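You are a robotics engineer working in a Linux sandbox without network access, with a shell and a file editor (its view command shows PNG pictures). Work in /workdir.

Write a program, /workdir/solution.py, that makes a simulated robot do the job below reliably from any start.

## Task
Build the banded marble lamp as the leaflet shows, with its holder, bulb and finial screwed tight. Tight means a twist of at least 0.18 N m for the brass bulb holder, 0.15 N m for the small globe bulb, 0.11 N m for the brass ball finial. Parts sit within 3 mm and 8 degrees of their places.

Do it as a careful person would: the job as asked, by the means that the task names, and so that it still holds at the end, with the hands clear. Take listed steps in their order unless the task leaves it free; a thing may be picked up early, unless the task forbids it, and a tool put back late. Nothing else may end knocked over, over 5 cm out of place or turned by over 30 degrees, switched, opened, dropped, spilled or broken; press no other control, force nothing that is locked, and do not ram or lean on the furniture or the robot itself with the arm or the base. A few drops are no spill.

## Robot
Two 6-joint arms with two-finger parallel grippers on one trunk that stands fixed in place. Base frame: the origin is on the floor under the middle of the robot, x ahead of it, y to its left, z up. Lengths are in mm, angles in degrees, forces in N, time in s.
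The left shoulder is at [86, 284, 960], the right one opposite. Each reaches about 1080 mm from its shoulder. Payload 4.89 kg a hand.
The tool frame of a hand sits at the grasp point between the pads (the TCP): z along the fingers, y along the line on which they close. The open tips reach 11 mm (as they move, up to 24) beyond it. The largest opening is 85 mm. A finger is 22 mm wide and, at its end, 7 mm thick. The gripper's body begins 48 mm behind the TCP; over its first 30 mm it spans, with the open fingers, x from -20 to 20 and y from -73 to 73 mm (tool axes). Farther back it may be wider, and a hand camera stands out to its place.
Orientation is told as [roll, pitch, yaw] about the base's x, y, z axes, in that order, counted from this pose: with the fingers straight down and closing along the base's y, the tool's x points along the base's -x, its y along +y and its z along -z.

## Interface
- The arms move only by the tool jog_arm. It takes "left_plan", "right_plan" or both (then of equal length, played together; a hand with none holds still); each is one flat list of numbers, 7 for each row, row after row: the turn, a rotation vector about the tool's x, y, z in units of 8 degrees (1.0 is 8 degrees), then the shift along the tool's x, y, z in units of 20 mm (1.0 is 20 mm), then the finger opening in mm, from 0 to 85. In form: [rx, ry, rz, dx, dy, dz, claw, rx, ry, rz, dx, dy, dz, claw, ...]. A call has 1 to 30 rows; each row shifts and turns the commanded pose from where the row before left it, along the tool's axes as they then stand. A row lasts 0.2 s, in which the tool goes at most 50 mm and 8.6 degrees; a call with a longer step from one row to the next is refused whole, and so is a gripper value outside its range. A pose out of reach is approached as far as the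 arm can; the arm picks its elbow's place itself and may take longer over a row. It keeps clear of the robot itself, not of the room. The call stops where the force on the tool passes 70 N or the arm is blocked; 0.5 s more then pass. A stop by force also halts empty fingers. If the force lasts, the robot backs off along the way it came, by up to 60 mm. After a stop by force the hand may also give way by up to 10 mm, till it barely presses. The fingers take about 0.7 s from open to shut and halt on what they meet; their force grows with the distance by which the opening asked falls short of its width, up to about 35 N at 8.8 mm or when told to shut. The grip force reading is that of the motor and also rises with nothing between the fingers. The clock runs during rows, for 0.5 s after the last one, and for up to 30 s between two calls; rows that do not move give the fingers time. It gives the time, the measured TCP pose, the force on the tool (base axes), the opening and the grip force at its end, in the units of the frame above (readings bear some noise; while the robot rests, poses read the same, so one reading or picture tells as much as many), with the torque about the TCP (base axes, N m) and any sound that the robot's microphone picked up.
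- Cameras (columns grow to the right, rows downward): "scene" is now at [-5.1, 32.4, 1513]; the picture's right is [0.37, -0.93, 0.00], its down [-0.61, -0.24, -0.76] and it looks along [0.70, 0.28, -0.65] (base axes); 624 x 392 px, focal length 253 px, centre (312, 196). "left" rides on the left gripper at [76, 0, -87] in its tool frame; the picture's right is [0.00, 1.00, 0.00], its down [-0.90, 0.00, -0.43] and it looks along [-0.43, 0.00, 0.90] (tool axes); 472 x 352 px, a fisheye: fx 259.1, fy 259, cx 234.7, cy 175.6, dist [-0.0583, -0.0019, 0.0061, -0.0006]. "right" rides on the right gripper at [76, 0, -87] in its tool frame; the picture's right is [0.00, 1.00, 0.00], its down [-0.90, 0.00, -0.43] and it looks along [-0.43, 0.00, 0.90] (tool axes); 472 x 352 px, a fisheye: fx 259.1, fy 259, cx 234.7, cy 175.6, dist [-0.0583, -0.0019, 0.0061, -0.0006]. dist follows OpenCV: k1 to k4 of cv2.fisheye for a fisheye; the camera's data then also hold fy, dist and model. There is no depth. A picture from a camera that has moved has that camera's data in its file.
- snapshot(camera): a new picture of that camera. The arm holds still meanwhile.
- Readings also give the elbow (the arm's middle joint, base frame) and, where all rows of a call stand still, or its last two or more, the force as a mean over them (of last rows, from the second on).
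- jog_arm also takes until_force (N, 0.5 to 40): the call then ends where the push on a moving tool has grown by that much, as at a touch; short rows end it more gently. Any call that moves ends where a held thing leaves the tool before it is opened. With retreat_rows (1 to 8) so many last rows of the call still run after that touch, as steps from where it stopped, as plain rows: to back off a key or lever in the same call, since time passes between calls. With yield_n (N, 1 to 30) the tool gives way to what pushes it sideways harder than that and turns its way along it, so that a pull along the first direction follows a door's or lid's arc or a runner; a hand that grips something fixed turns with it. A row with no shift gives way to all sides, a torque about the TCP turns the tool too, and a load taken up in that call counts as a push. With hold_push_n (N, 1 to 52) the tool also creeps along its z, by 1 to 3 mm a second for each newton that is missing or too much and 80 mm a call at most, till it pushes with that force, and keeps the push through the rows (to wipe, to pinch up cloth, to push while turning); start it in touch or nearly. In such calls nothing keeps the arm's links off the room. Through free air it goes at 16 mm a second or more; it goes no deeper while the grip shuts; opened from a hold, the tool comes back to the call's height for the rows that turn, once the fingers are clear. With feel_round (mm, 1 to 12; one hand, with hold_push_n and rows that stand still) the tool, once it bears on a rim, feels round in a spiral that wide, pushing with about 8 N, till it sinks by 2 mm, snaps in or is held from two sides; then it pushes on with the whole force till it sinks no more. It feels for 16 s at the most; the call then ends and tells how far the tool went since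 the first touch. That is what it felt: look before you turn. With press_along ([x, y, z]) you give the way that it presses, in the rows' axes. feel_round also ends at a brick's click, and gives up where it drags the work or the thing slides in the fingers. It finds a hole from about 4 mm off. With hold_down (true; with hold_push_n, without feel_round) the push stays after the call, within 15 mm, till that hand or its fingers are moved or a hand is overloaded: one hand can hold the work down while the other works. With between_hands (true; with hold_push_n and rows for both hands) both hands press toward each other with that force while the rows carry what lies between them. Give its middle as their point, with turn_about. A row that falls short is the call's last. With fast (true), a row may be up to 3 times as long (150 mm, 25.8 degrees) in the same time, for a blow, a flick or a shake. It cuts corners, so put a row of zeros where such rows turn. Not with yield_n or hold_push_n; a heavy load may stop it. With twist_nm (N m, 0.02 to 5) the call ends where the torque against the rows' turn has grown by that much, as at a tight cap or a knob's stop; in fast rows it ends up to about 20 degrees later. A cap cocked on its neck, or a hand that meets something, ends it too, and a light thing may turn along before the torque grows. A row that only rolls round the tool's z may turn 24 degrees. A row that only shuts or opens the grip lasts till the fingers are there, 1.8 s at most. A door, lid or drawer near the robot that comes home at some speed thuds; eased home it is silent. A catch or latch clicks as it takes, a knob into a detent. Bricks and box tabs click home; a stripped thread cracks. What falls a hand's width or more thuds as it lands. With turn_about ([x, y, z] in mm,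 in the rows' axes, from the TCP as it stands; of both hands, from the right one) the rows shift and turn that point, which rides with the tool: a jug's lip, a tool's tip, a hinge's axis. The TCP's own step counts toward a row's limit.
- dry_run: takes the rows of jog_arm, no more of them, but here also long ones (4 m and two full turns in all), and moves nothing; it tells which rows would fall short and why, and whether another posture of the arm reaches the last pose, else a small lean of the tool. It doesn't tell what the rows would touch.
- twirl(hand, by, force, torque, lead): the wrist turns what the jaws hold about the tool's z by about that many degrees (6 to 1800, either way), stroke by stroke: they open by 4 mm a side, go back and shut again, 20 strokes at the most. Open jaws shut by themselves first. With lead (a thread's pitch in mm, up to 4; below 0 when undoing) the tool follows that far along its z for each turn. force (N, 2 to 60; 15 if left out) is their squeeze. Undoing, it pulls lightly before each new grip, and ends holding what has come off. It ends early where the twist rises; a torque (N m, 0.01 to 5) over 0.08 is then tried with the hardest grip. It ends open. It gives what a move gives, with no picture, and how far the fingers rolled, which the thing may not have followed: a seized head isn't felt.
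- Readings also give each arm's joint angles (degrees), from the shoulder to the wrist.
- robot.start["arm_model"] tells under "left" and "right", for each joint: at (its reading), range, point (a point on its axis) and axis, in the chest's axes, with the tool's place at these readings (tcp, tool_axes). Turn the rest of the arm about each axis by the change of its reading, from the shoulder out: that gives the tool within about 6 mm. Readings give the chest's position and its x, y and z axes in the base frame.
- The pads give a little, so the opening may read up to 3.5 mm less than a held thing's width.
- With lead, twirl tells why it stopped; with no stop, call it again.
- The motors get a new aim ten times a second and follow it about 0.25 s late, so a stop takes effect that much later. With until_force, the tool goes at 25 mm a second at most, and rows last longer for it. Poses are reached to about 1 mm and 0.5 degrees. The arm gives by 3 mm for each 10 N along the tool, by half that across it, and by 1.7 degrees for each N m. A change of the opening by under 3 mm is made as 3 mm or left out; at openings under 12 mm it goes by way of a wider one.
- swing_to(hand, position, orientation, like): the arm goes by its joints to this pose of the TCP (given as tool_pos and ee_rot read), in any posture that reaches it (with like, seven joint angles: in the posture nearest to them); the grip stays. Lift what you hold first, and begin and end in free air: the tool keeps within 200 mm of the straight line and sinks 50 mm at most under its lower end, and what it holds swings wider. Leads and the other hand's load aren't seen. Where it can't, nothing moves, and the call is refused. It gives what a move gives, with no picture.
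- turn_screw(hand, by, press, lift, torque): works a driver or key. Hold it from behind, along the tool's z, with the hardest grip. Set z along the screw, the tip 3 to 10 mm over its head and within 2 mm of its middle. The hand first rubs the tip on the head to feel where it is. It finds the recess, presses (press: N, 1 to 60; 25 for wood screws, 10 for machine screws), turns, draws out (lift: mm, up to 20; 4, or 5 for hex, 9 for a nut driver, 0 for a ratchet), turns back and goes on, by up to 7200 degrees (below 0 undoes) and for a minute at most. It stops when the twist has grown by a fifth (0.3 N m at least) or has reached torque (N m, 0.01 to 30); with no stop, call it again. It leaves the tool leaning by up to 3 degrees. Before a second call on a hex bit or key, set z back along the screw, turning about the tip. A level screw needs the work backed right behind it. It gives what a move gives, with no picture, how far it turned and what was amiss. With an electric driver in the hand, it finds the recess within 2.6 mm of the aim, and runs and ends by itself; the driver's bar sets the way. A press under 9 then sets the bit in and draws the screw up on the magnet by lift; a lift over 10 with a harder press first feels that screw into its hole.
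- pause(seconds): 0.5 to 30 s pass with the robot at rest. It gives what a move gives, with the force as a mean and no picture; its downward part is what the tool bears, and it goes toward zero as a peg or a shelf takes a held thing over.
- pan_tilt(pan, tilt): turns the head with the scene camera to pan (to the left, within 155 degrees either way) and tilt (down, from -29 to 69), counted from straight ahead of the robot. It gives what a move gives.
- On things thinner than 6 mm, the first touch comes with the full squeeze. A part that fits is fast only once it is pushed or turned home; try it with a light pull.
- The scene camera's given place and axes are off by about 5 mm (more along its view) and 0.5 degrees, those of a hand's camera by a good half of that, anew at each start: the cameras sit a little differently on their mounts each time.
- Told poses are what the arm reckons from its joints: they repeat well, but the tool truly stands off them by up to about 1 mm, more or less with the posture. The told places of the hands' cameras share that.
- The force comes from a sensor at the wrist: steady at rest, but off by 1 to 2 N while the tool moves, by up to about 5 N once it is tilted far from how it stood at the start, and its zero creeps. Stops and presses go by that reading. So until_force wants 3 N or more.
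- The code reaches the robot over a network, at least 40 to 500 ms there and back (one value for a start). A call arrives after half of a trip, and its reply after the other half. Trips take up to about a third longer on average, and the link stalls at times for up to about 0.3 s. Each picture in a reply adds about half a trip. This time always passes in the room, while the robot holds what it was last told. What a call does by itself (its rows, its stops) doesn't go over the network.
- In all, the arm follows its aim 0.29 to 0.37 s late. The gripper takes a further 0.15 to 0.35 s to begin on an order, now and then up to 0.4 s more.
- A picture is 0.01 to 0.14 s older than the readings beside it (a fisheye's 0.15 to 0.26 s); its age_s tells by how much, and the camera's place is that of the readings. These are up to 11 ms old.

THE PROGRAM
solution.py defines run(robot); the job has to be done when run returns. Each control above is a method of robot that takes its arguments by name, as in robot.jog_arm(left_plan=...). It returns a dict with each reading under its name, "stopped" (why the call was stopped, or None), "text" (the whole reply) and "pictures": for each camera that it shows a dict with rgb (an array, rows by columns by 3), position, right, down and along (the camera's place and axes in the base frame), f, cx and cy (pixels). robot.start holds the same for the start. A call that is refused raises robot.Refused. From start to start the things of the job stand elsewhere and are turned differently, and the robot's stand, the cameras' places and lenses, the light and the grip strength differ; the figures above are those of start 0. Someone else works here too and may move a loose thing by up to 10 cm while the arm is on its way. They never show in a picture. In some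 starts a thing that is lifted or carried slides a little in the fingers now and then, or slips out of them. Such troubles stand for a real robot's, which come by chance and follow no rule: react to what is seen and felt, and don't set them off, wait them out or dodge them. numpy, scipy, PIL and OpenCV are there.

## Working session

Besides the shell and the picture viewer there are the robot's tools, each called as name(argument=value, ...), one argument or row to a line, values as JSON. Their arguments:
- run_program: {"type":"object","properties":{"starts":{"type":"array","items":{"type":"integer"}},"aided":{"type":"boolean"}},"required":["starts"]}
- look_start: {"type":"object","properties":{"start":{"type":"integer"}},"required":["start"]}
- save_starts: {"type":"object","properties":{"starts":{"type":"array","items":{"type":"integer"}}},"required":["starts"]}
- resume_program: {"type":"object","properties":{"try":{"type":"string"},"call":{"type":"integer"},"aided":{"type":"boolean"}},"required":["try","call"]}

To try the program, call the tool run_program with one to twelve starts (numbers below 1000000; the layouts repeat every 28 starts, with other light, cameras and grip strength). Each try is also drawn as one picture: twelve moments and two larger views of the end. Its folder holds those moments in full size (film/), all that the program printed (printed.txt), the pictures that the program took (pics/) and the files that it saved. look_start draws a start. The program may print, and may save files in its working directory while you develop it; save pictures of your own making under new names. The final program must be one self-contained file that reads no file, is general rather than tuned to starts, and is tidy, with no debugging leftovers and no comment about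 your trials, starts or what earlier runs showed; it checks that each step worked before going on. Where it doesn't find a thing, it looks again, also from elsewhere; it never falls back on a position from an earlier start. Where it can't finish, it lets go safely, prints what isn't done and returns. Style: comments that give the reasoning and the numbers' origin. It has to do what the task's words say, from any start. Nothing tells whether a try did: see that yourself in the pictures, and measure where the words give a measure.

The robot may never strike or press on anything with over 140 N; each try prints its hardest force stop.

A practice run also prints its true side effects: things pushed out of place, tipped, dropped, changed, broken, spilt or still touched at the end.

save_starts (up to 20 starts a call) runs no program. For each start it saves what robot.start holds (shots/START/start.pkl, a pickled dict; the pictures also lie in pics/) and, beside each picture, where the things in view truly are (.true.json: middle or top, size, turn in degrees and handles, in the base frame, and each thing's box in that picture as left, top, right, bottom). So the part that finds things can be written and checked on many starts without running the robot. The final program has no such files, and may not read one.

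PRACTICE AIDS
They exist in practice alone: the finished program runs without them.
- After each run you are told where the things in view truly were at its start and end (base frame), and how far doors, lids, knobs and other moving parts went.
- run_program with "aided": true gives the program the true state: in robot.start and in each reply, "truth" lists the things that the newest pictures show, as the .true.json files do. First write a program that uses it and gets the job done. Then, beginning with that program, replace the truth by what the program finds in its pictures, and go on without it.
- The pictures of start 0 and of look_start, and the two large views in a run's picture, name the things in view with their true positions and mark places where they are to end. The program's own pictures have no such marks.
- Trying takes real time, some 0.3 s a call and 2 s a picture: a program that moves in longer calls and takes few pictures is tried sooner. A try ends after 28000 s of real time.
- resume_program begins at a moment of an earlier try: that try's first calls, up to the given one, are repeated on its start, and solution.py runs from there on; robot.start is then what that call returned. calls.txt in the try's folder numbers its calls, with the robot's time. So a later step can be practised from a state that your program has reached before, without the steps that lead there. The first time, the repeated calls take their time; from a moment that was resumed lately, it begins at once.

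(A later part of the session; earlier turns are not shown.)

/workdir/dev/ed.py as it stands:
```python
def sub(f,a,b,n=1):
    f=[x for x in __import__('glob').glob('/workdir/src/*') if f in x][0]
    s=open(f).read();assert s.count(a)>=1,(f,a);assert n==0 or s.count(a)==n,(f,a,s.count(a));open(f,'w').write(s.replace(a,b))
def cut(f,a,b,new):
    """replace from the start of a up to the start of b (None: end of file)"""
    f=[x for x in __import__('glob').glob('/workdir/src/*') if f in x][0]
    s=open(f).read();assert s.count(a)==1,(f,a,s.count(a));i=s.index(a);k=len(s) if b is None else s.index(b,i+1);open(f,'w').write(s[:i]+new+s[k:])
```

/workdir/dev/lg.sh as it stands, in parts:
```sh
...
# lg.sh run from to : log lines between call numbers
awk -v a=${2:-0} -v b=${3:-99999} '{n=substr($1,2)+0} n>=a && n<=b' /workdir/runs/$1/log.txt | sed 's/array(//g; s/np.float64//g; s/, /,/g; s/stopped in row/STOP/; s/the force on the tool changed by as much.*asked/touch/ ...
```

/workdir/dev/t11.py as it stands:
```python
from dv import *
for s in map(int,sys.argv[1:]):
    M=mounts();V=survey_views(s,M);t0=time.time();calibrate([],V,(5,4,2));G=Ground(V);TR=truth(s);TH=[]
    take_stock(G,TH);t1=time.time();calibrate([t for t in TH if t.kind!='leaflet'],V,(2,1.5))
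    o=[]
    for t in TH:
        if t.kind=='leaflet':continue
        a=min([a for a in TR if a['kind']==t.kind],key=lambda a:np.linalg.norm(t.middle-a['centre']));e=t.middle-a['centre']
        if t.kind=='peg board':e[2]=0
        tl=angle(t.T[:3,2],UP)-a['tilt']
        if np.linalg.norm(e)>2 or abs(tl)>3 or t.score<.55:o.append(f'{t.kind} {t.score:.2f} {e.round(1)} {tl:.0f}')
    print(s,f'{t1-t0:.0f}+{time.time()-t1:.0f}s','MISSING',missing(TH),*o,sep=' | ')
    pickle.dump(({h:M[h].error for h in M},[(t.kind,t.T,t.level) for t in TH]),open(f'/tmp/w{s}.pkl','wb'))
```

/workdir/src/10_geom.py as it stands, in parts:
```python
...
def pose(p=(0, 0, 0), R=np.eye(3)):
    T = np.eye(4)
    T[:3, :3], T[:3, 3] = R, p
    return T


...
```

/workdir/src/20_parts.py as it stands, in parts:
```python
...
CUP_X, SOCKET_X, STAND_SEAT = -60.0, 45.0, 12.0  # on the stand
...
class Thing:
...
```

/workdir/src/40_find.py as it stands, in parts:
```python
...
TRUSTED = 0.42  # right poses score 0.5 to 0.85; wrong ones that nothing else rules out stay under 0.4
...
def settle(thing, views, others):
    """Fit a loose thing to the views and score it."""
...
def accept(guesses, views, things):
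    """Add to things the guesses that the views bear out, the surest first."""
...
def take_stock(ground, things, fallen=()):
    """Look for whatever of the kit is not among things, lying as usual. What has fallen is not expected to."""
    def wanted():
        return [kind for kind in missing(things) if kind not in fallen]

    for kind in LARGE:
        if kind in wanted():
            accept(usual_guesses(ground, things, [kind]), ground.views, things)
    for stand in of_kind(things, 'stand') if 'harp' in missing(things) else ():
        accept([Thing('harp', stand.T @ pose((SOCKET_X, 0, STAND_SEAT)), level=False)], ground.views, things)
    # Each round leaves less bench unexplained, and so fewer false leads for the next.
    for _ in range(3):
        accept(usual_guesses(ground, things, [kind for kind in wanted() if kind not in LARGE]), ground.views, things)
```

run_program(
  starts=[40,41,42,43,44,45,46,47,48,49,50,51],
  aided=true,
)

```text
start 40: the program ran to its end; ended at 2679 s after 840 calls; force stops 0; side effects: none; picture: runs/022_start40/film.png
truly, at the start (base frame, mm): marble lamp foot middle [957.0, 39.0, 821.0], turned -175.0 degrees; short marble block middle [848.0, 110.0, 756.0], turned -92.0 degrees; brass band middle [714.0, 497.0, 761.0], turned -93.0 degrees; thin marble block middle [901.0, 336.0, 746.0], turned 4.0 degrees; brass band middle [710.0, 423.0, 761.0], turned -93.0 degrees; thin marble block middle [846.0, 466.0, 746.0], turned -95.0 degrees; brass band middle [706.0, 348.0, 761.0], turned -93.0 degrees; tall marble block middle [1002.0, 303.0, 762.0], turned 88.0 degrees; harp saddle middle [893.0, 218.0, 752.0], turned 1.0 degrees; brass lamp harp middle [737.0, -166.0, 817.0], turned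 -85.0 degrees; small lampshade middle [917.0, -205.0, 794.0], turned -99.0 degrees; brass bulb holder middle [864.0, -55.0, 755.0], turned 167.0 degrees; small globe bulb middle [677.0, -46.0, 761.0], turned 133.0 degrees; brass ball finial middle [789.0, 201.0, 752.0], turned -141.0 degrees; oak parts stand middle [732.0, -122.0, 755.0], turned -85.0 degrees; oak peg board middle [707.0, 373.0, 751.0], turned -93.0 degrees
truly, at the end (base frame, mm): marble lamp foot middle [745.0, 73.0, 821.0], turned -90.0 degrees; short marble block middle [745.0, 74.0, 782.0], turned -90.0 degrees; brass band middle [745.0, 73.0, 801.0], turned 0.0 degrees; thin marble block middle [745.0, 73.0, 810.0], turned 89.0 degrees; brass band middle [745.0, 73.0, 837.0], turned 89.0 degrees; thin marble block middle [745.0, 74.0, 828.0], turned 179.0 degrees; brass band middle [746.0, 73.0, 819.0], turned 0.0 degrees; tall marble block middle [746.0, 73.0, 862.0], turned 89.0 degrees; harp saddle middle [745.0, 73.0, 896.0], turned -1.0 degrees; brass lamp harp middle [729.0, -161.0, 817.0], turned -86.0 degrees; small lampshade middle [917.0, -205.0, 794.0], turned -99.0 degrees; brass bulb holder middle [745.0, 73.0, 910.0], turned 129.0 degrees; small globe bulb middle [745.0, 73.0, 944.0], turned 37.0 degrees; brass ball finial middle [781.0, 650.0, 760.0], turned -97.0 degrees; oak peg board middle [707.0, 373.0, 751.0], turned -93.0 degrees
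the tall block is not seen where it was; looking again
the bulb is not seen where it was; looking again
the thin block has slipped out; looking again
the saddle has slipped out; looking again
no harp is to be seen; looking again
no harp is to be seen; looking again
no harp is to be seen; looking again
no harp is to be seen; looking again
no harp is to be seen; looking again
no harp is to be seen; looking again
no harp is to be seen; looking again
no harp is to be seen; looking again
not fitted: harp, shade, finial
lamp 11 2679s cpu 370

start 41: the program ran to its end; ended at 2919 s after 919 calls; force stops 0; side effects: none; picture: runs/022_start41/film.png
truly, at the start (base frame, mm): marble lamp foot middle [831.0, 162.0, 821.0], turned -11.0 degrees; short marble block middle [803.0, 336.0, 756.0], turned 150.0 degrees; brass band middle [671.0, 590.0, 761.0], turned -93.0 degrees; thin marble block middle [765.0, 449.0, 746.0], turned 128.0 degrees; brass band middle [667.0, 515.0, 761.0], turned -93.0 degrees; thin marble block middle [750.0, 709.0, 746.0], turned -37.0 degrees; brass band middle [663.0, 440.0, 761.0], turned -93.0 degrees; tall marble block middle [903.0, 369.0, 762.0], turned 25.0 degrees; harp saddle middle [662.0, 158.0, 752.0], turned -145.0 degrees; brass lamp harp middle [684.0, -141.0, 817.0], turned -85.0 degrees; small lampshade middle [817.0, -140.0, 794.0], turned 7.0 degrees; brass bulb holder middle [787.0, 263.0, 755.0], turned 173.0 degrees; small globe bulb middle [690.0, 13.0, 767.0], turned 72.0 degrees; brass ball finial middle [784.0, 4.0, 752.0], turned -84.0 degrees; oak parts stand middle [678.0, -97.0, 755.0], turned -85.0 degrees; oak peg board middle [664.0, 465.0, 751.0], turned -93.0 degrees
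truly, at the end (base frame, mm): marble lamp foot middle [777.0, 107.0, 821.0], turned 0.0 degrees; short marble block middle [777.0, 107.0, 782.0], turned 90.0 degrees; brass band middle [778.0, 107.0, 801.0], turned 90.0 degrees; thin marble block middle [777.0, 107.0, 828.0], turned -91.0 degrees; brass band middle [777.0, 107.0, 819.0], turned -1.0 degrees; thin marble block middle [778.0, 107.0, 810.0], turned 90.0 degrees; brass band middle [778.0, 107.0, 837.0], turned -1.0 degrees; tall marble block middle [777.0, 107.0, 862.0], turned 0.0 degrees; harp saddle middle [777.0, 107.0, 896.0], turned 180.0 degrees; brass lamp harp middle [687.0, -301.0, 817.0], turned -102.0 degrees; small lampshade middle [816.0, -143.0, 794.0], turned 8.0 degrees; brass bulb holder middle [777.0, 107.0, 910.0], turned -89.0 degrees; small globe bulb middle [721.0, 190.0, 759.0], turned 56.0 degrees; brass ball finial middle [650.0, 250.0, 760.0], turned -113.0 degrees; oak peg board middle [664.0, 465.0, 751.0], turned -93.0 degrees
the bulb has slipped out; looking again
the fingers shut to 0.0 mm on the holder; looking again
the bulb has slipped out; looking again
the bulb has slipped out; looking again
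the bulb is not seen where it was; looking again
the bulb is not seen where it was; looking again
the bulb is not seen where it was; looking again
the bulb met nothing; looking again
the bulb did not meet the bench where it should; looking again
the bulb has slipped out; looking again
not fitted: bulb, harp, shade, finial
lamp 10 2919s cpu 488

start 42: the program ran to its end; ended at 1895 s after 595 calls; force stops 0; side effects: ml bulb on the floor; picture: runs/022_start42/film.png
truly, at the start (base frame, mm): marble lamp foot middle [956.0, 81.0, 821.0], turned -45.0 degrees; short marble block middle [828.0, 305.0, 756.0], turned -120.0 degrees; brass band middle [672.0, 606.0, 761.0], turned -82.0 degrees; thin marble block middle [714.0, 217.0, 746.0], turned -30.0 degrees; brass band middle [683.0, 532.0, 761.0], turned -82.0 degrees; thin marble block middle [839.0, 638.0, 746.0], turned 14.0 degrees; brass band middle [694.0, 458.0, 761.0], turned -82.0 degrees; tall marble block middle [850.0, 436.0, 762.0], turned -80.0 degrees; harp saddle middle [700.0, 294.0, 752.0], turned -11.0 degrees; brass lamp harp middle [678.0, -183.0, 817.0], turned -90.0 degrees; small lampshade middle [870.0, -202.0, 794.0], turned 148.0 degrees; brass bulb holder middle [794.0, 99.0, 755.0], turned -103.0 degrees; small globe bulb middle [625.0, -239.0, 759.0], turned -122.0 degrees; brass ball finial middle [813.0, 176.0, 752.0], turned 130.0 degrees; oak peg board middle [690.0, 482.0, 751.0], turned -82.0 degrees; oak parts stand middle [677.0, -138.0, 755.0], turned -90.0 degrees
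truly, at the end (base frame, mm): marble lamp foot middle [742.0, 0.0, 821.0], turned -90.0 degrees; short marble block middle [742.0, 0.0, 782.0], turned 180.0 degrees; brass band middle [742.0, 0.0, 801.0], turned 90.0 degrees; thin marble block middle [742.0, 0.0, 810.0], turned 90.0 degrees; brass band middle [742.0, 0.0, 819.0], turned 0.0 degrees; thin marble block middle [742.0, 0.0, 828.0], turned 0.0 degrees; brass band middle [742.0, 0.0, 837.0], turned 90.0 degrees; tall marble block middle [742.0, 0.0, 862.0], turned -90.0 degrees; harp saddle middle [742.0, 0.0, 895.0], turned -91.0 degrees; brass lamp harp middle [666.0, -418.0, 817.0], turned -125.0 degrees; small lampshade middle [870.0, -202.0, 794.0], turned 148.0 degrees; brass bulb holder middle [742.0, 0.0, 909.0], turned -54.0 degrees; small globe bulb middle [480.0, -111.0, 19.0], turned -74.0 degrees; brass ball finial middle [819.0, 180.0, 760.0], turned -131.0 degrees; oak peg board middle [690.0, 482.0, 751.0], turned -82.0 degrees; oak parts stand middle [694.0, -382.0, 755.0], turned -125.0 degrees
the saddle did not meet the bench where it should; looking again
the saddle did not meet the bench where it should; looking again
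the saddle did not meet the bench where it should; looking again
no bulb is to be seen; looking again
no bulb is to be seen; looking again
no bulb is to be seen; looking again
no bulb is to be seen; looking again
no bulb is to be seen; looking again
no bulb is to be seen; looking again
no bulb is to be seen; looking again
no bulb is to be seen; looking again
not fitted: bulb, harp, shade, finial
lamp 10 1895s cpu 307

start 43: the program ran to its end; ended at 3759 s after 1004 calls; force stops 1, the hardest at 74 N; side effects: ml finial on the floor; picture: runs/022_start43/film.png
truly, at the start (base frame, mm): marble lamp foot middle [952.0, 119.0, 821.0], turned -73.0 degrees; short marble block middle [768.0, 374.0, 756.0], turned 10.0 degrees; brass band middle [685.0, 552.0, 761.0], turned -90.0 degrees; thin marble block middle [848.0, 301.0, 746.0], turned -81.0 degrees; brass band middle [685.0, 477.0, 761.0], turned -90.0 degrees; thin marble block middle [941.0, 283.0, 746.0], turned -33.0 degrees; brass band middle [685.0, 402.0, 761.0], turned -90.0 degrees; tall marble block middle [828.0, 550.0, 762.0], turned -52.0 degrees; harp saddle middle [787.0, 667.0, 752.0], turned -157.0 degrees; brass lamp harp middle [683.0, -161.0, 817.0], turned -90.0 degrees; small lampshade middle [824.0, -103.0, 794.0], turned -170.0 degrees; brass bulb holder middle [843.0, 192.0, 755.0], turned 163.0 degrees; small globe bulb middle [642.0, 153.0, 759.0], turned -90.0 degrees; brass ball finial middle [613.0, -161.0, 752.0], turned 128.0 degrees; oak parts stand middle [682.0, -116.0, 755.0], turned -90.0 degrees; oak peg board middle [685.0, 427.0, 751.0], turned -90.0 degrees
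truly, at the end (base frame, mm): marble lamp foot middle [694.0, 82.0, 821.0], turned -92.0 degrees; short marble block middle [694.0, 81.0, 782.0], turned -2.0 degrees; brass band middle [694.0, 81.0, 819.0], turned 88.0 degrees; thin marble block middle [694.0, 82.0, 828.0], turned 88.0 degrees; brass band middle [694.0, 82.0, 801.0], turned -2.0 degrees; thin marble block middle [693.0, 82.0, 810.0], turned -92.0 degrees; brass band middle [693.0, 82.0, 837.0], turned -2.0 degrees; tall marble block middle [694.0, 82.0, 862.0], turned 87.0 degrees; harp saddle middle [694.0, 82.0, 896.0], turned 87.0 degrees; brass lamp harp middle [671.0, -113.0, 817.0], turned -91.0 degrees; small lampshade middle [839.0, -209.0, 794.0], turned 70.0 degrees; brass bulb holder middle [694.0, 82.0, 910.0], turned -120.0 degrees; small globe bulb middle [694.0, 82.0, 944.0], turned -163.0 degrees; brass ball finial middle [435.0, -159.0, 12.0], turned 108.0 degrees; oak peg board middle [685.0, 427.0, 751.0], turned -90.0 degrees
the shade has been moved; looking again
the bulb has slipped out; looking again
the shade has slipped out; looking again
no harp is to be seen; looking again
no harp is to be seen; looking again
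no harp is to be seen; looking again
no harp is to be seen; looking again
no harp is to be seen; looking again
no harp is to be seen; looking again
no harp is to be seen; looking again
no harp is to be seen; looking again
not fitted: harp, shade, finial
lamp 11 3758s cpu 690

start 44: the program ran to its end; ended at 1173 s after 392 calls; force stops 0; side effects: none; picture: runs/022_start44/film.png
truly, at the start (base frame, mm): marble lamp foot middle [706.0, 72.0, 821.0], turned 90.0 degrees; short marble block middle [847.0, 402.0, 756.0], turned 9.0 degrees; brass band middle [726.0, 599.0, 761.0], turned -87.0 degrees; thin marble block middle [785.0, 238.0, 746.0], turned -144.0 degrees; brass band middle [729.0, 524.0, 761.0], turned -87.0 degrees; thin marble block middle [932.0, 309.0, 746.0], turned 47.0 degrees; brass band middle [733.0, 449.0, 761.0], turned -87.0 degrees; tall marble block middle [868.0, 149.0, 762.0], turned 70.0 degrees; harp saddle middle [697.0, 327.0, 757.0], turned -87.0 degrees; brass lamp harp middle [705.0, -212.0, 817.0], turned -97.0 degrees; small lampshade middle [934.0, -171.0, 794.0], turned 167.0 degrees; brass bulb holder middle [799.0, -237.0, 755.0], turned -179.0 degrees; small globe bulb middle [820.0, 58.0, 759.0], turned 156.0 degrees; brass ball finial middle [912.0, 25.0, 752.0], turned 159.0 degrees; oak peg board middle [732.0, 474.0, 751.0], turned -87.0 degrees; oak parts stand middle [710.0, -167.0, 755.0], turned -97.0 degrees
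truly, at the end (base frame, mm): marble lamp foot middle [706.0, 72.0, 821.0], turned 90.0 degrees; short marble block middle [847.0, 402.0, 756.0], turned 9.0 degrees; brass band middle [726.0, 599.0, 761.0], turned -87.0 degrees; thin marble block middle [785.0, 238.0, 746.0], turned -144.0 degrees; brass band middle [729.0, 524.0, 761.0], turned -87.0 degrees; thin marble block middle [932.0, 309.0, 746.0], turned 47.0 degrees; brass band middle [733.0, 449.0, 761.0], turned -87.0 degrees; tall marble block middle [868.0, 149.0, 762.0], turned 70.0 degrees; harp saddle middle [780.0, -360.0, 752.0], turned -155.0 degrees; brass lamp harp middle [706.0, -212.0, 817.0], turned -97.0 degrees; small lampshade middle [934.0, -171.0, 794.0], turned 167.0 degrees; brass bulb holder middle [799.0, -237.0, 755.0], turned -179.0 degrees; small globe bulb middle [820.0, 58.0, 759.0], turned 156.0 degrees; brass ball finial middle [912.0, 25.0, 752.0], turned 159.0 degrees; oak peg board middle [732.0, 474.0, 751.0], turned -87.0 degrees
the fingers met something at the holder; looking again
the fingers met something at the holder; looking again
the fingers met something at the holder; looking again
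the fingers met something at the holder; looking again
the fingers met something at the holder; looking again
the fingers met something at the holder; looking again
the fingers met something at the holder; looking again
the fingers met something at the holder; looking again
not fitted: short block, band, thin block, band, thin block, band, tall block, saddle, holder, bulb, harp, shade, finial
lamp 0 1173s cpu 232

start 45: the program ran to its end; ended at 2022 s after 642 calls; force stops 0; side effects: none; picture: runs/022_start45/film.png
truly, at the start (base frame, mm): marble lamp foot middle [869.0, 80.0, 821.0], turned -88.0 degrees; short marble block middle [871.0, 346.0, 756.0], turned 127.0 degrees; brass band middle [734.0, 597.0, 761.0], turned -89.0 degrees; thin marble block middle [901.0, 244.0, 746.0], turned -95.0 degrees; brass band middle [736.0, 522.0, 761.0], turned -89.0 degrees; thin marble block middle [852.0, 576.0, 746.0], turned 87.0 degrees; brass band middle [738.0, 447.0, 761.0], turned -89.0 degrees; tall marble block middle [697.0, 230.0, 762.0], turned -16.0 degrees; harp saddle middle [675.0, 94.0, 752.0], turned -131.0 degrees; brass lamp harp middle [662.0, -212.0, 817.0], turned -95.0 degrees; small lampshade middle [958.0, -95.0, 794.0], turned -17.0 degrees; brass bulb holder middle [757.0, 46.0, 755.0], turned -151.0 degrees; small globe bulb middle [794.0, -278.0, 759.0], turned 65.0 degrees; brass ball finial middle [766.0, 188.0, 752.0], turned 66.0 degrees; oak parts stand middle [665.0, -167.0, 755.0], turned -95.0 degrees; oak peg board middle [737.0, 472.0, 751.0], turned -89.0 degrees
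truly, at the end (base frame, mm): marble lamp foot middle [741.0, 0.0, 821.0], turned -90.0 degrees; short marble block middle [742.0, 0.0, 782.0], turned 89.0 degrees; brass band middle [742.0, 0.0, 819.0], turned 179.0 degrees; thin marble block middle [742.0, 0.0, 810.0], turned -1.0 degrees; brass band middle [742.0, 0.0, 801.0], turned 89.0 degrees; thin marble block middle [741.0, 0.0, 828.0], turned 179.0 degrees; brass band middle [742.0, 0.0, 836.0], turned -1.0 degrees; tall marble block middle [741.0, 0.0, 861.0], turned -1.0 degrees; harp saddle middle [741.0, 0.0, 895.0], turned -91.0 degrees; brass lamp harp middle [634.0, -290.0, 817.0], turned -92.0 degrees; small lampshade middle [958.0, -95.0, 794.0], turned -17.0 degrees; brass bulb holder middle [741.0, 0.0, 909.0], turned -58.0 degrees; small globe bulb middle [741.0, 0.0, 944.0], turned 58.0 degrees; brass ball finial middle [810.0, -289.0, 760.0], turned -102.0 degrees; oak peg board middle [737.0, 472.0, 751.0], turned -89.0 degrees
the stand has been moved; looking again
the stand is not seen where it was; looking again
the thin block has slipped out; looking again
no harp is to be seen; looking again
no harp is to be seen; looking again
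no harp is to be seen; looking again
no harp is to be seen; looking again
no harp is to be seen; looking again
no harp is to be seen; looking again
no harp is to be seen; looking again
the harp is not seen where it was; looking again
not fitted: harp, shade, finial
lamp 11 2022s cpu 325

start 46: the program ran to its end; ended at 2317 s after 722 calls; force stops 0; side effects: none; picture: runs/022_start46/film.png
truly, at the start (base frame, mm): marble lamp foot middle [890.0, 104.0, 821.0], turned -24.0 degrees; short marble block middle [724.0, 39.0, 756.0], turned -45.0 degrees; brass band middle [712.0, 530.0, 761.0], turned -83.0 degrees; thin marble block middle [880.0, 361.0, 746.0], turned 22.0 degrees; brass band middle [722.0, 456.0, 761.0], turned -83.0 degrees; thin marble block middle [874.0, 542.0, 746.0], turned -52.0 degrees; brass band middle [732.0, 381.0, 761.0], turned -83.0 degrees; tall marble block middle [888.0, 280.0, 762.0], turned 88.0 degrees; harp saddle middle [862.0, 529.0, 764.0], turned 118.0 degrees; brass lamp harp middle [810.0, -272.0, 817.0], turned -81.0 degrees; small lampshade middle [995.0, -73.0, 794.0], turned -100.0 degrees; brass bulb holder middle [921.0, 222.0, 755.0], turned 1.0 degrees; small globe bulb middle [834.0, -61.0, 758.0], turned 118.0 degrees; brass ball finial middle [750.0, 131.0, 752.0], turned 118.0 degrees; oak peg board middle [729.0, 406.0, 751.0], turned -83.0 degrees; oak parts stand middle [802.0, -228.0, 755.0], turned -81.0 degrees
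truly, at the end (base frame, mm): marble lamp foot middle [742.0, 0.0, 821.0], turned 0.0 degrees; short marble block middle [742.0, 0.0, 782.0], turned -90.0 degrees; brass band middle [742.0, -1.0, 801.0], turned 90.0 degrees; thin marble block middle [742.0, -1.0, 810.0], turned -1.0 degrees; brass band middle [741.0, 0.0, 837.0], turned 89.0 degrees; thin marble block middle [741.0, -1.0, 828.0], turned -91.0 degrees; brass band middle [742.0, 0.0, 819.0], turned -1.0 degrees; tall marble block middle [741.0, -1.0, 862.0], turned -91.0 degrees; harp saddle middle [742.0, 0.0, 896.0], turned -91.0 degrees; brass lamp harp middle [810.0, -272.0, 817.0], turned -81.0 degrees; small lampshade middle [909.0, -118.0, 794.0], turned -101.0 degrees; brass bulb holder middle [742.0, 0.0, 910.0], turned -146.0 degrees; small globe bulb middle [742.0, -1.0, 944.0], turned -113.0 degrees; brass ball finial middle [711.0, 190.0, 760.0], turned -118.0 degrees; oak peg board middle [729.0, 406.0, 751.0], turned -83.0 degrees
the shade has been moved; looking again
the fingers shut to 5.6 mm on the shade; looking again
no harp is to be seen; looking again
no harp is to be seen; looking again
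no harp is to be seen; looking again
no harp is to be seen; looking again
no harp is to be seen; looking again
no harp is to be seen; looking again
no harp is to be seen; looking again
no harp is to be seen; looking again
not fitted: harp, shade, finial
lamp 11 2316s cpu 265

start 47: the program ran to its end; ended at 2411 s after 710 calls; force stops 0; side effects: none; picture: runs/022_start47/film.png
truly, at the start (base frame, mm): marble lamp foot middle [932.0, 32.0, 821.0], turned -132.0 degrees; short marble block middle [771.0, 223.0, 756.0], turned -141.0 degrees; brass band middle [707.0, 571.0, 761.0], turned -85.0 degrees; thin marble block middle [805.0, 417.0, 746.0], turned 16.0 degrees; brass band middle [714.0, 496.0, 761.0], turned -85.0 degrees; thin marble block middle [885.0, 367.0, 746.0], turned 98.0 degrees; brass band middle [720.0, 421.0, 761.0], turned -85.0 degrees; tall marble block middle [892.0, 609.0, 762.0], turned -25.0 degrees; harp saddle middle [695.0, 655.0, 757.0], turned 68.0 degrees; brass lamp harp middle [719.0, -256.0, 817.0], turned -85.0 degrees; small lampshade middle [920.0, -232.0, 794.0], turned -15.0 degrees; brass bulb holder middle [793.0, 100.0, 755.0], turned 117.0 degrees; small globe bulb middle [658.0, -48.0, 759.0], turned -177.0 degrees; brass ball finial middle [783.0, -9.0, 752.0], turned 120.0 degrees; oak parts stand middle [714.0, -211.0, 755.0], turned -85.0 degrees; oak peg board middle [718.0, 446.0, 751.0], turned -85.0 degrees
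truly, at the end (base frame, mm): marble lamp foot middle [740.0, 1.0, 821.0], turned -180.0 degrees; short marble block middle [739.0, 1.0, 782.0], turned -178.0 degrees; brass band middle [739.0, 0.0, 801.0], turned 90.0 degrees; thin marble block middle [740.0, 0.0, 810.0], turned -1.0 degrees; brass band middle [740.0, 0.0, 819.0], turned 89.0 degrees; thin marble block middle [740.0, 1.0, 828.0], turned -91.0 degrees; brass band middle [740.0, 1.0, 837.0], turned 89.0 degrees; tall marble block middle [739.0, 0.0, 862.0], turned 0.0 degrees; harp saddle middle [739.0, 1.0, 896.0], turned 90.0 degrees; brass lamp harp middle [719.0, -256.0, 817.0], turned -85.0 degrees; small lampshade middle [920.0, -232.0, 794.0], turned -15.0 degrees; brass bulb holder middle [740.0, 1.0, 910.0], turned -147.0 degrees; small globe bulb middle [740.0, 1.0, 944.0], turned -110.0 degrees; brass ball finial middle [820.0, -371.0, 760.0], turned -157.0 degrees; oak peg board middle [718.0, 446.0, 751.0], turned -85.0 degrees
the band has slipped out; looking again
the saddle has slipped out; looking again
no harp is to be seen; looking again
no harp is to be seen; looking again
no harp is to be seen; looking again
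no harp is to be seen; looking again
no harp is to be seen; looking again
no harp is to be seen; looking again
no harp is to be seen; looking again
no harp is to be seen; looking again
not fitted: harp, shade, finial
lamp 11 2411s cpu 378

start 48: the program ran to its end; ended at 1498 s after 503 calls; force stops 0; side effects: none; picture: runs/022_start48/film.png
truly, at the start (base frame, mm): marble lamp foot middle [867.0, 172.0, 821.0], turned 175.0 degrees; short marble block middle [719.0, 269.0, 756.0], turned -134.0 degrees; brass band middle [767.0, 645.0, 761.0], turned -98.0 degrees; thin marble block middle [886.0, 688.0, 746.0], turned 79.0 degrees; brass band middle [756.0, 571.0, 761.0], turned -98.0 degrees; thin marble block middle [855.0, 280.0, 746.0], turned 169.0 degrees; brass band middle [746.0, 497.0, 761.0], turned -98.0 degrees; tall marble block middle [854.0, 607.0, 762.0], turned 84.0 degrees; harp saddle middle [889.0, 495.0, 752.0], turned -139.0 degrees; brass lamp harp middle [725.0, -156.0, 817.0], turned -104.0 degrees; small lampshade middle [1016.0, -108.0, 794.0], turned -152.0 degrees; brass bulb holder middle [926.0, 290.0, 755.0], turned -97.0 degrees; small globe bulb middle [734.0, 63.0, 759.0], turned 164.0 degrees; brass ball finial middle [868.0, 66.0, 752.0], turned -171.0 degrees; oak parts stand middle [734.0, -112.0, 755.0], turned -104.0 degrees; oak peg board middle [750.0, 522.0, 751.0], turned -98.0 degrees
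truly, at the end (base frame, mm): marble lamp foot middle [788.0, 157.0, 821.0], turned 179.0 degrees; short marble block middle [788.0, 158.0, 782.0], turned 179.0 degrees; brass band middle [788.0, 157.0, 837.0], turned 178.0 degrees; thin marble block middle [788.0, 157.0, 828.0], turned -92.0 degrees; brass band middle [787.0, 157.0, 819.0], turned 179.0 degrees; thin marble block middle [788.0, 157.0, 810.0], turned 179.0 degrees; brass band middle [787.0, 157.0, 801.0], turned -1.0 degrees; tall marble block middle [788.0, 157.0, 862.0], turned -2.0 degrees; harp saddle middle [787.0, 157.0, 896.0], turned -2.0 degrees; brass lamp harp middle [726.0, -159.0, 817.0], turned -104.0 degrees; small lampshade middle [1016.0, -108.0, 794.0], turned -152.0 degrees; brass bulb holder middle [788.0, 157.0, 910.0], turned -143.0 degrees; small globe bulb middle [788.0, 157.0, 944.0], turned 153.0 degrees; brass ball finial middle [697.0, 322.0, 760.0], turned -133.0 degrees; oak peg board middle [750.0, 522.0, 751.0], turned -98.0 degrees
no harp is to be seen; looking again
no harp is to be seen; looking again
no harp is to be seen; looking again
no harp is to be seen; looking again
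no harp is to be seen; looking again
no harp is to be seen; looking again
no harp is to be seen; looking again
no harp is to be seen; looking again
not fitted: harp, shade, finial
lamp 11 1498s cpu 231

start 49: the program ran to its end; ended at 257 s after 72 calls; force stops 0; side effects: none; picture: runs/022_start49/film.png
truly, at the start (base frame, mm): marble lamp foot middle [784.0, 250.0, 821.0], turned 88.0 degrees; short marble block middle [848.0, 361.0, 756.0], turned 169.0 degrees; brass band middle [671.0, 588.0, 761.0], turned -89.0 degrees; thin marble block middle [719.0, 725.0, 746.0], turned 154.0 degrees; brass band middle [672.0, 513.0, 761.0], turned -89.0 degrees; thin marble block middle [847.0, 469.0, 746.0], turned -4.0 degrees; brass band middle [673.0, 438.0, 761.0], turned -89.0 degrees; tall marble block middle [662.0, 114.0, 762.0], turned 160.0 degrees; harp saddle middle [763.0, 565.0, 752.0], turned 42.0 degrees; brass lamp harp middle [656.0, -128.0, 817.0], turned -93.0 degrees; small lampshade middle [863.0, -112.0, 794.0], turned -151.0 degrees; brass bulb holder middle [788.0, 158.0, 755.0], turned -9.0 degrees; small globe bulb middle [880.0, 100.0, 759.0], turned -168.0 degrees; brass ball finial middle [921.0, 228.0, 752.0], turned -45.0 degrees; oak parts stand middle [658.0, -83.0, 755.0], turned -93.0 degrees; oak peg board middle [673.0, 463.0, 751.0], turned -89.0 degrees
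truly, at the end (base frame, mm): marble lamp foot middle [784.0, 250.0, 821.0], turned 88.0 degrees; short marble block middle [848.0, 361.0, 756.0], turned 169.0 degrees; brass band middle [671.0, 588.0, 761.0], turned -89.0 degrees; thin marble block middle [719.0, 725.0, 746.0], turned 154.0 degrees; brass band middle [672.0, 513.0, 761.0], turned -89.0 degrees; thin marble block middle [847.0, 469.0, 746.0], turned -4.0 degrees; brass band middle [673.0, 438.0, 761.0], turned -89.0 degrees; tall marble block middle [662.0, 114.0, 762.0], turned 160.0 degrees; harp saddle middle [763.0, 565.0, 752.0], turned 42.0 degrees; brass lamp harp middle [656.0, -128.0, 817.0], turned -93.0 degrees; small lampshade middle [871.0, -168.0, 794.0], turned -152.0 degrees; brass bulb holder middle [727.0, -292.0, 755.0], turned -149.0 degrees; small globe bulb middle [880.0, 100.0, 759.0], turned -168.0 degrees; brass ball finial middle [921.0, 228.0, 752.0], turned -45.0 degrees; oak peg board middle [673.0, 463.0, 751.0], turned -89.0 degrees
the holder did not meet the bench where it should; looking again
there is no place for the holder; looking again
there is no place for the holder; looking again
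there is no place for the holder; looking again
there is no place for the holder; looking again
there is no place for the holder; looking again
there is no place for the holder; looking again
there is no place for the holder; looking again
there is no place for the holder
not fitted: short block, band, thin block, band, thin block, band, tall block, saddle, holder, bulb, harp, shade, finial
lamp 0 257s cpu 60

start 50: the program ran to its end; ended at 1760 s after 559 calls; force stops 0; side effects: none; picture: runs/022_start50/film.png
truly, at the start (base frame, mm): marble lamp foot middle [877.0, 135.0, 821.0], turned 6.0 degrees; short marble block middle [927.0, 6.0, 756.0], turned -122.0 degrees; brass band middle [668.0, 540.0, 761.0], turned -88.0 degrees; thin marble block middle [762.0, 502.0, 746.0], turned -135.0 degrees; brass band middle [671.0, 465.0, 761.0], turned -88.0 degrees; thin marble block middle [946.0, 532.0, 746.0], turned 43.0 degrees; brass band middle [674.0, 390.0, 761.0], turned -88.0 degrees; tall marble block middle [716.0, 665.0, 762.0], turned -49.0 degrees; harp saddle middle [820.0, 394.0, 752.0], turned -33.0 degrees; brass lamp harp middle [660.0, -256.0, 817.0], turned -99.0 degrees; small lampshade middle [924.0, -243.0, 794.0], turned 150.0 degrees; brass bulb holder middle [843.0, 260.0, 755.0], turned 152.0 degrees; small globe bulb middle [648.0, 139.0, 759.0], turned 148.0 degrees; brass ball finial middle [751.0, 250.0, 752.0], turned 62.0 degrees; oak peg board middle [673.0, 415.0, 751.0], turned -88.0 degrees; oak parts stand middle [666.0, -211.0, 755.0], turned -99.0 degrees
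truly, at the end (base frame, mm): marble lamp foot middle [742.0, 0.0, 821.0], turned 0.0 degrees; short marble block middle [743.0, 0.0, 782.0], turned -90.0 degrees; brass band middle [743.0, 0.0, 801.0], turned 90.0 degrees; thin marble block middle [743.0, 1.0, 828.0], turned 0.0 degrees; brass band middle [743.0, 0.0, 819.0], turned 91.0 degrees; thin marble block middle [743.0, 1.0, 810.0], turned 0.0 degrees; brass band middle [743.0, 0.0, 837.0], turned 89.0 degrees; tall marble block middle [743.0, 1.0, 862.0], turned 89.0 degrees; harp saddle middle [742.0, 0.0, 896.0], turned 89.0 degrees; brass lamp harp middle [660.0, -256.0, 817.0], turned -99.0 degrees; small lampshade middle [924.0, -243.0, 794.0], turned 150.0 degrees; brass bulb holder middle [742.0, 0.0, 910.0], turned -147.0 degrees; small globe bulb middle [742.0, 0.0, 944.0], turned -129.0 degrees; brass ball finial middle [680.0, 180.0, 760.0], turned -117.0 degrees; oak peg board middle [673.0, 415.0, 751.0], turned -88.0 degrees
no harp is to be seen; looking again
no harp is to be seen; looking again
no harp is to be seen; looking again
no harp is to be seen; looking again
no harp is to be seen; looking again
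no harp is to be seen; looking again
no harp is to be seen; looking again
no harp is to be seen; looking again
not fitted: harp, shade, finial
lamp 11 1760s cpu 190

start 51: the program ran to its end; ended at 3257 s after 1009 calls; force stops 0; side effects: ml saddle was dropped, not set down; picture: runs/022_start51/film.png
truly, at the start (base frame, mm): marble lamp foot middle [878.0, 119.0, 821.0], turned -4.0 degrees; short marble block middle [992.0, 283.0, 756.0], turned 167.0 degrees; brass band middle [702.0, 583.0, 761.0], turned -89.0 degrees; thin marble block middle [884.0, 231.0, 746.0], turned 134.0 degrees; brass band middle [703.0, 508.0, 761.0], turned -89.0 degrees; thin marble block middle [882.0, 469.0, 746.0], turned -48.0 degrees; brass band middle [704.0, 433.0, 761.0], turned -89.0 degrees; tall marble block middle [883.0, 314.0, 762.0], turned 17.0 degrees; harp saddle middle [662.0, 260.0, 752.0], turned -70.0 degrees; brass lamp harp middle [755.0, -107.0, 817.0], turned -117.0 degrees; small lampshade middle [1019.0, -68.0, 794.0], turned 34.0 degrees; brass bulb holder middle [749.0, 191.0, 755.0], turned 167.0 degrees; small globe bulb middle [744.0, 113.0, 759.0], turned 166.0 degrees; brass ball finial middle [1029.0, 141.0, 752.0], turned 54.0 degrees; oak peg board middle [704.0, 458.0, 751.0], turned -89.0 degrees; oak parts stand middle [775.0, -67.0, 755.0], turned -117.0 degrees
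truly, at the end (base frame, mm): marble lamp foot middle [742.0, 0.0, 821.0], turned 0.0 degrees; short marble block middle [742.0, 0.0, 782.0], turned -90.0 degrees; brass band middle [742.0, -1.0, 801.0], turned 0.0 degrees; thin marble block middle [742.0, 0.0, 828.0], turned -90.0 degrees; brass band middle [741.0, -1.0, 819.0], turned 0.0 degrees; thin marble block middle [742.0, 0.0, 810.0], turned -90.0 degrees; brass band middle [742.0, 0.0, 837.0], turned 90.0 degrees; tall marble block middle [742.0, 0.0, 862.0], turned 0.0 degrees; harp saddle middle [929.0, 136.0, 756.0], turned 129.0 degrees; brass lamp harp middle [675.0, -231.0, 817.0], turned -111.0 degrees; small lampshade middle [1019.0, -68.0, 794.0], turned 34.0 degrees; brass bulb holder middle [799.0, 258.0, 760.0], turned -19.0 degrees; small globe bulb middle [713.0, -137.0, 788.0], turned -146.0 degrees; brass ball finial middle [730.0, -391.0, 760.0], turned -135.0 degrees; oak peg board middle [704.0, 458.0, 751.0], turned -89.0 degrees
the holder has slipped out; looking again
the stand is not seen where it was; looking again
the bulb did not meet the bench where it should; looking again
the fingers met something at the finial; looking again
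the short block has slipped out; looking again
the saddle has slipped out; looking again
the saddle has slipped out; looking again
the saddle has slipped out; looking again
the saddle has slipped out; looking again
the saddle has slipped out; looking again
the saddle has slipped out; looking again
the saddle has slipped out; looking again
the saddle is not seen where it was; looking again
not fitted: saddle, holder, bulb, harp, shade, finial
lamp 8 3257s cpu 635
```

```bash
cd /workdir/dev; python3 - <<'E'
from ed import *
sub('40_find',"""        accept([Thing('harp', stand.T @ pose((SOCKET_X, 0, STAND_SEAT)), level=False)], ground.views, things)
""","""        harp = Thing('harp', stand.T @ pose((SOCKET_X, 0, STAND_SEAT)), level=False)
        if (settle(harp, ground.views, things) or 0) > TRUSTED:
            things.append(harp)
""")
E
for s in 40 41 43 45 47 51; do echo == $s; grep -h "DROPPED\|HUNT \|TROUBLE\|ONLAMP\|PUSH" ../runs/022_start$s/log.txt | grep -v "harp" | sed 's/array(//g; s/np.float64//g; s/  */ /g' | cut -c1-170; done
```

```text
== 40
[48 174s] TROUBLE the tall block is not seen where it was
[156 497s] TROUBLE the bulb is not seen where it was
[285 823s] TROUBLE the thin block has slipped out
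[352 1031s] HUNT thin block ([847.8, 428.6, 745. ]), [ 0., -0., 1.]), (0.84), 'err [ 0.8 -0.4 -1. ] tilt 0/0 yaw -0.2')
[459 1319s] TROUBLE the saddle has slipped out
[525 1523s] HUNT saddle ([892.5, 193. , 750.8]), [ 0., -0., 1.]), (0.8), 'err [ 0.5 -0. -1.2] tilt 0/0 yaw -0.4')
[545 1572s] ONLAMP saddle saddle 143.8 0.82 9 err [-0.1 -0.9 -0.2] tilt 0/0 yaw 0.0
== 41
[89 268s] DROPPED bulb
[91 274s] TROUBLE the bulb has slipped out
[150 473s] HUNT bulb ([765. , 56. , 758.3]), [1. , 0. , 0.2]), (0.67), 'err [ 0. 0. -0.7] tilt 78/78 yaw -3.0')
[335 886s] ONLAMP saddle saddle 143.9 0.72 9 err [-0.1 -0.2 -0.1] tilt 0/0 yaw 0.4
[340 899s] TROUBLE the fingers shut to 0.0 mm on the holder
[407 1103s] HUNT holder ([ 736.2, -276.6, 759.6]), [-0., -0., 1.]), (0.64), 'err [ 0.2 0.4 -0.4] tilt 1/0 yaw 41.9')
[454 1327s] DROPPED bulb
[456 1335s] TROUBLE the bulb has slipped out
[535 1598s] HUNT bulb ([732.7, 12.8, 757.2]), [0.9, 0.2, 0.4]), (0.6), 'err [ 0.7 -0.2 -0.8] tilt 69/71 yaw 2.8')
[566 1691s] DROPPED bulb
[568 1697s] TROUBLE the bulb has slipped out
[646 1951s] HUNT bulb ([809.2, -27.4, 751. ]), [ 0.7, -0.1, 0.7]), (0.78), 'err [ 1.2 6.6 -8. ] tilt 44/78 yaw -43.2')
[651 1978s] TROUBLE the bulb is not seen where it was
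[727 2240s] HUNT bulb ([809.3, -27.2, 750.8]), [0.7, 0.1, 0.7]), (0.78), 'err [ 1.3 6.8 -8.2] tilt 43/78 yaw 26.4')
[732 2266s] TROUBLE the bulb is not seen where it was
[808 2528s] HUNT bulb ([805.1, -31.9, 751.1]), [ 0.7, -0.1, 0.7]), (0.73), 'err [-2.9 2.1 -7.9] tilt 44/78 yaw -0.5')
[812 2554s] TROUBLE the bulb is not seen where it was
[888 2818s] HUNT bulb ([806.2, -34.1, 754.5]), [0.8, 0.3, 0.5]), (0.7), 'err [-1.8 -0.1 -4.5] tilt 62/78 yaw -40.2')
[909 2890s] TROUBLE the bulb met nothing
[915 2904s] TROUBLE the bulb did not meet the bench where it should
[915 2904s] DROPPED bulb
[917 2911s] TROUBLE the bulb has slipped out
== 43
[42 163s] TROUBLE the shade has been moved
[107 373s] DROPPED bulb
[109 381s] TROUBLE the bulb has slipped out
[179 640s] HUNT bulb ([800.1, 4.9, 775.7]), [ 0., 0., -1.]), (0.66), 'err [ 1.1 -0.1 -0.3] tilt 180/180 yaw -36.6')
[181 663s] TROUBLE the right arm was stopped: stopped in row 27 (right hand): the force on the tool passed its limit at 74 N (the readings are from after the stop); the c
[189 688s] HUNT finial not found
[346 1134s] ONLAMP saddle saddle 143.8 0.69 9 err [ 0.4 0.2 -0.2] tilt 0/0 yaw -0.2
[399 1385s] DROPPED shade
[401 1389s] TROUBLE the shade has slipped out
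[444 1513s] HUNT shade ([ 839.2, -208.7, 794.5]), [0., 0., 1.]), (0.68), 'err [0.2 0.3 0.5] tilt 1/0 yaw 30.3')
[471 1641s] HUNT finial not found
[471 1641s] PUSH bulb right [799.2 5.1 776. ] [36. 0. 0.]
[549 1959s] HUNT bulb ([828.1, 6.7, 773. ]), [ 0.4, -0. , -0.9]), (0.5), 'err [ 0.1 0.7 -0. ] tilt 155/155 yaw -13.4')
[562 2011s] HUNT finial not found
[673 2470s] HUNT finial not found
[728 2690s] HUNT finial not found
[783 2905s] HUNT finial not found
[838 3124s] HUNT finial not found
[893 3336s] HUNT finial not found
[948 3536s] HUNT finial not found
[1003 3738s] HUNT finial not found
== 45
[72 218s] TROUBLE the stand has been moved
[110 327s] TROUBLE the stand is not seen where it was
[234 637s] TROUBLE the thin block has slipped out
[291 818s] HUNT thin block ([870.5, 403.1, 759.4]), [ 1., 0., -0.]), (0.76), 'err [ 0.5 0.1 -0.6] tilt 91/90 yaw 1.3')
[407 1118s] ONLAMP saddle saddle 143.9 0.78 9 err [ 0.3 -0.5 -0.1] tilt 0/0 yaw -0.4
== 47
[206 567s] DROPPED band
[208 573s] TROUBLE the band has slipped out
[268 778s] HUNT band ([812.9, 282.6, 743. ]), [-0., 0., 1.]), (0.81), 'err [-0.1 0.6 -0. ] tilt 0/180 yaw 0.5')
[323 954s] TROUBLE the saddle has slipped out
[385 1159s] HUNT saddle ([692.2, 678.4, 752. ]), [-0., 0., 1.]), (0.72), 'err [ 0.2 0.4 -0. ] tilt 0/0 yaw -0.3')
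[403 1223s] ONLAMP saddle saddle 143.9 0.79 9 err [ 0.5 -0.1 -0.1] tilt 0/0 yaw -0.2
== 51
[74 231s] TROUBLE the holder has slipped out
[121 391s] HUNT holder ([765.7, 195.6, 754.7]), [1., 0., 0.]), (0.75), 'err [ 0.7 -0.4 -0.3] tilt 90/90 yaw -1.5')
[154 496s] TROUBLE the stand is not seen where it was
[158 507s] TROUBLE the bulb did not meet the bench where it should
[266 813s] TROUBLE the fingers met something at the finial
[335 1008s] DROPPED short block
[337 1014s] TROUBLE the short block has slipped out
[398 1215s] HUNT short block ([720.8, -86.7, 764.6]), [ 0.3, -0.1, 1. ]), (0.74), 'err [-0.2 0.3 -0.4] tilt 17/17 yaw -0.0')
[548 1616s] TROUBLE the saddle has slipped out
[608 1816s] HUNT saddle ([714.7, 92.6, 752. ]), [0., 0., 1.]), (0.73), 'err [-0.3 0.6 -0. ] tilt 0/0 yaw 0.5')
[616 1858s] TROUBLE the saddle has slipped out
[677 2063s] HUNT saddle ([713.6, 92.3, 752. ]), [0., 0., 1.]), (0.73), 'err [-0.4 0.3 -0. ] tilt 0/0 yaw -0.0')
[686 2108s] DROPPED saddle
[688 2117s] TROUBLE the saddle has slipped out
[745 2311s] HUNT saddle ([725. , 154.9, 752. ]), [ 0., -0., 1.]), (0.74), 'err [ 0. 0.9 -0. ] tilt 0/0 yaw -0.2')
[752 2342s] DROPPED saddle
[754 2346s] TROUBLE the saddle has slipped out
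[811 2537s] HUNT saddle ([762.9, 98.6, 752. ]), [-0., 0., 1.]), (0.75), 'err [-0.1 0.6 -0. ] tilt 0/0 yaw 0.1')
[817 2571s] TROUBLE the saddle has slipped out
[874 2764s] HUNT saddle ([767.9, 99.2, 752. ]), [-0., 0., 1.]), (0.75), 'err [-0.1 0.2 -0. ] tilt 0/0 yaw 0.1')
[881 2806s] DROPPED saddle
[883 2810s] TROUBLE the saddle has slipped out
[939 2999s] HUNT saddle ([771.4, 101.7, 750.5]), [-0. , 0.9, -0.5]), (0.74), 'err [ 0.4 0.7 -0.5] tilt 118/119 yaw 0.3')
[953 3066s] DROPPED saddle
[955 3073s] TROUBLE the saddle has slipped out
[1000 3197s] HUNT saddle ([933.9, 141.3, 758. ]), [ 0.1, -0. , 1. ]), (0.46), 'err [4.9 5.3 2. ] tilt 5/90 yaw -0.5')
[1007 3248s] TROUBLE the saddle is not seen where it was
```

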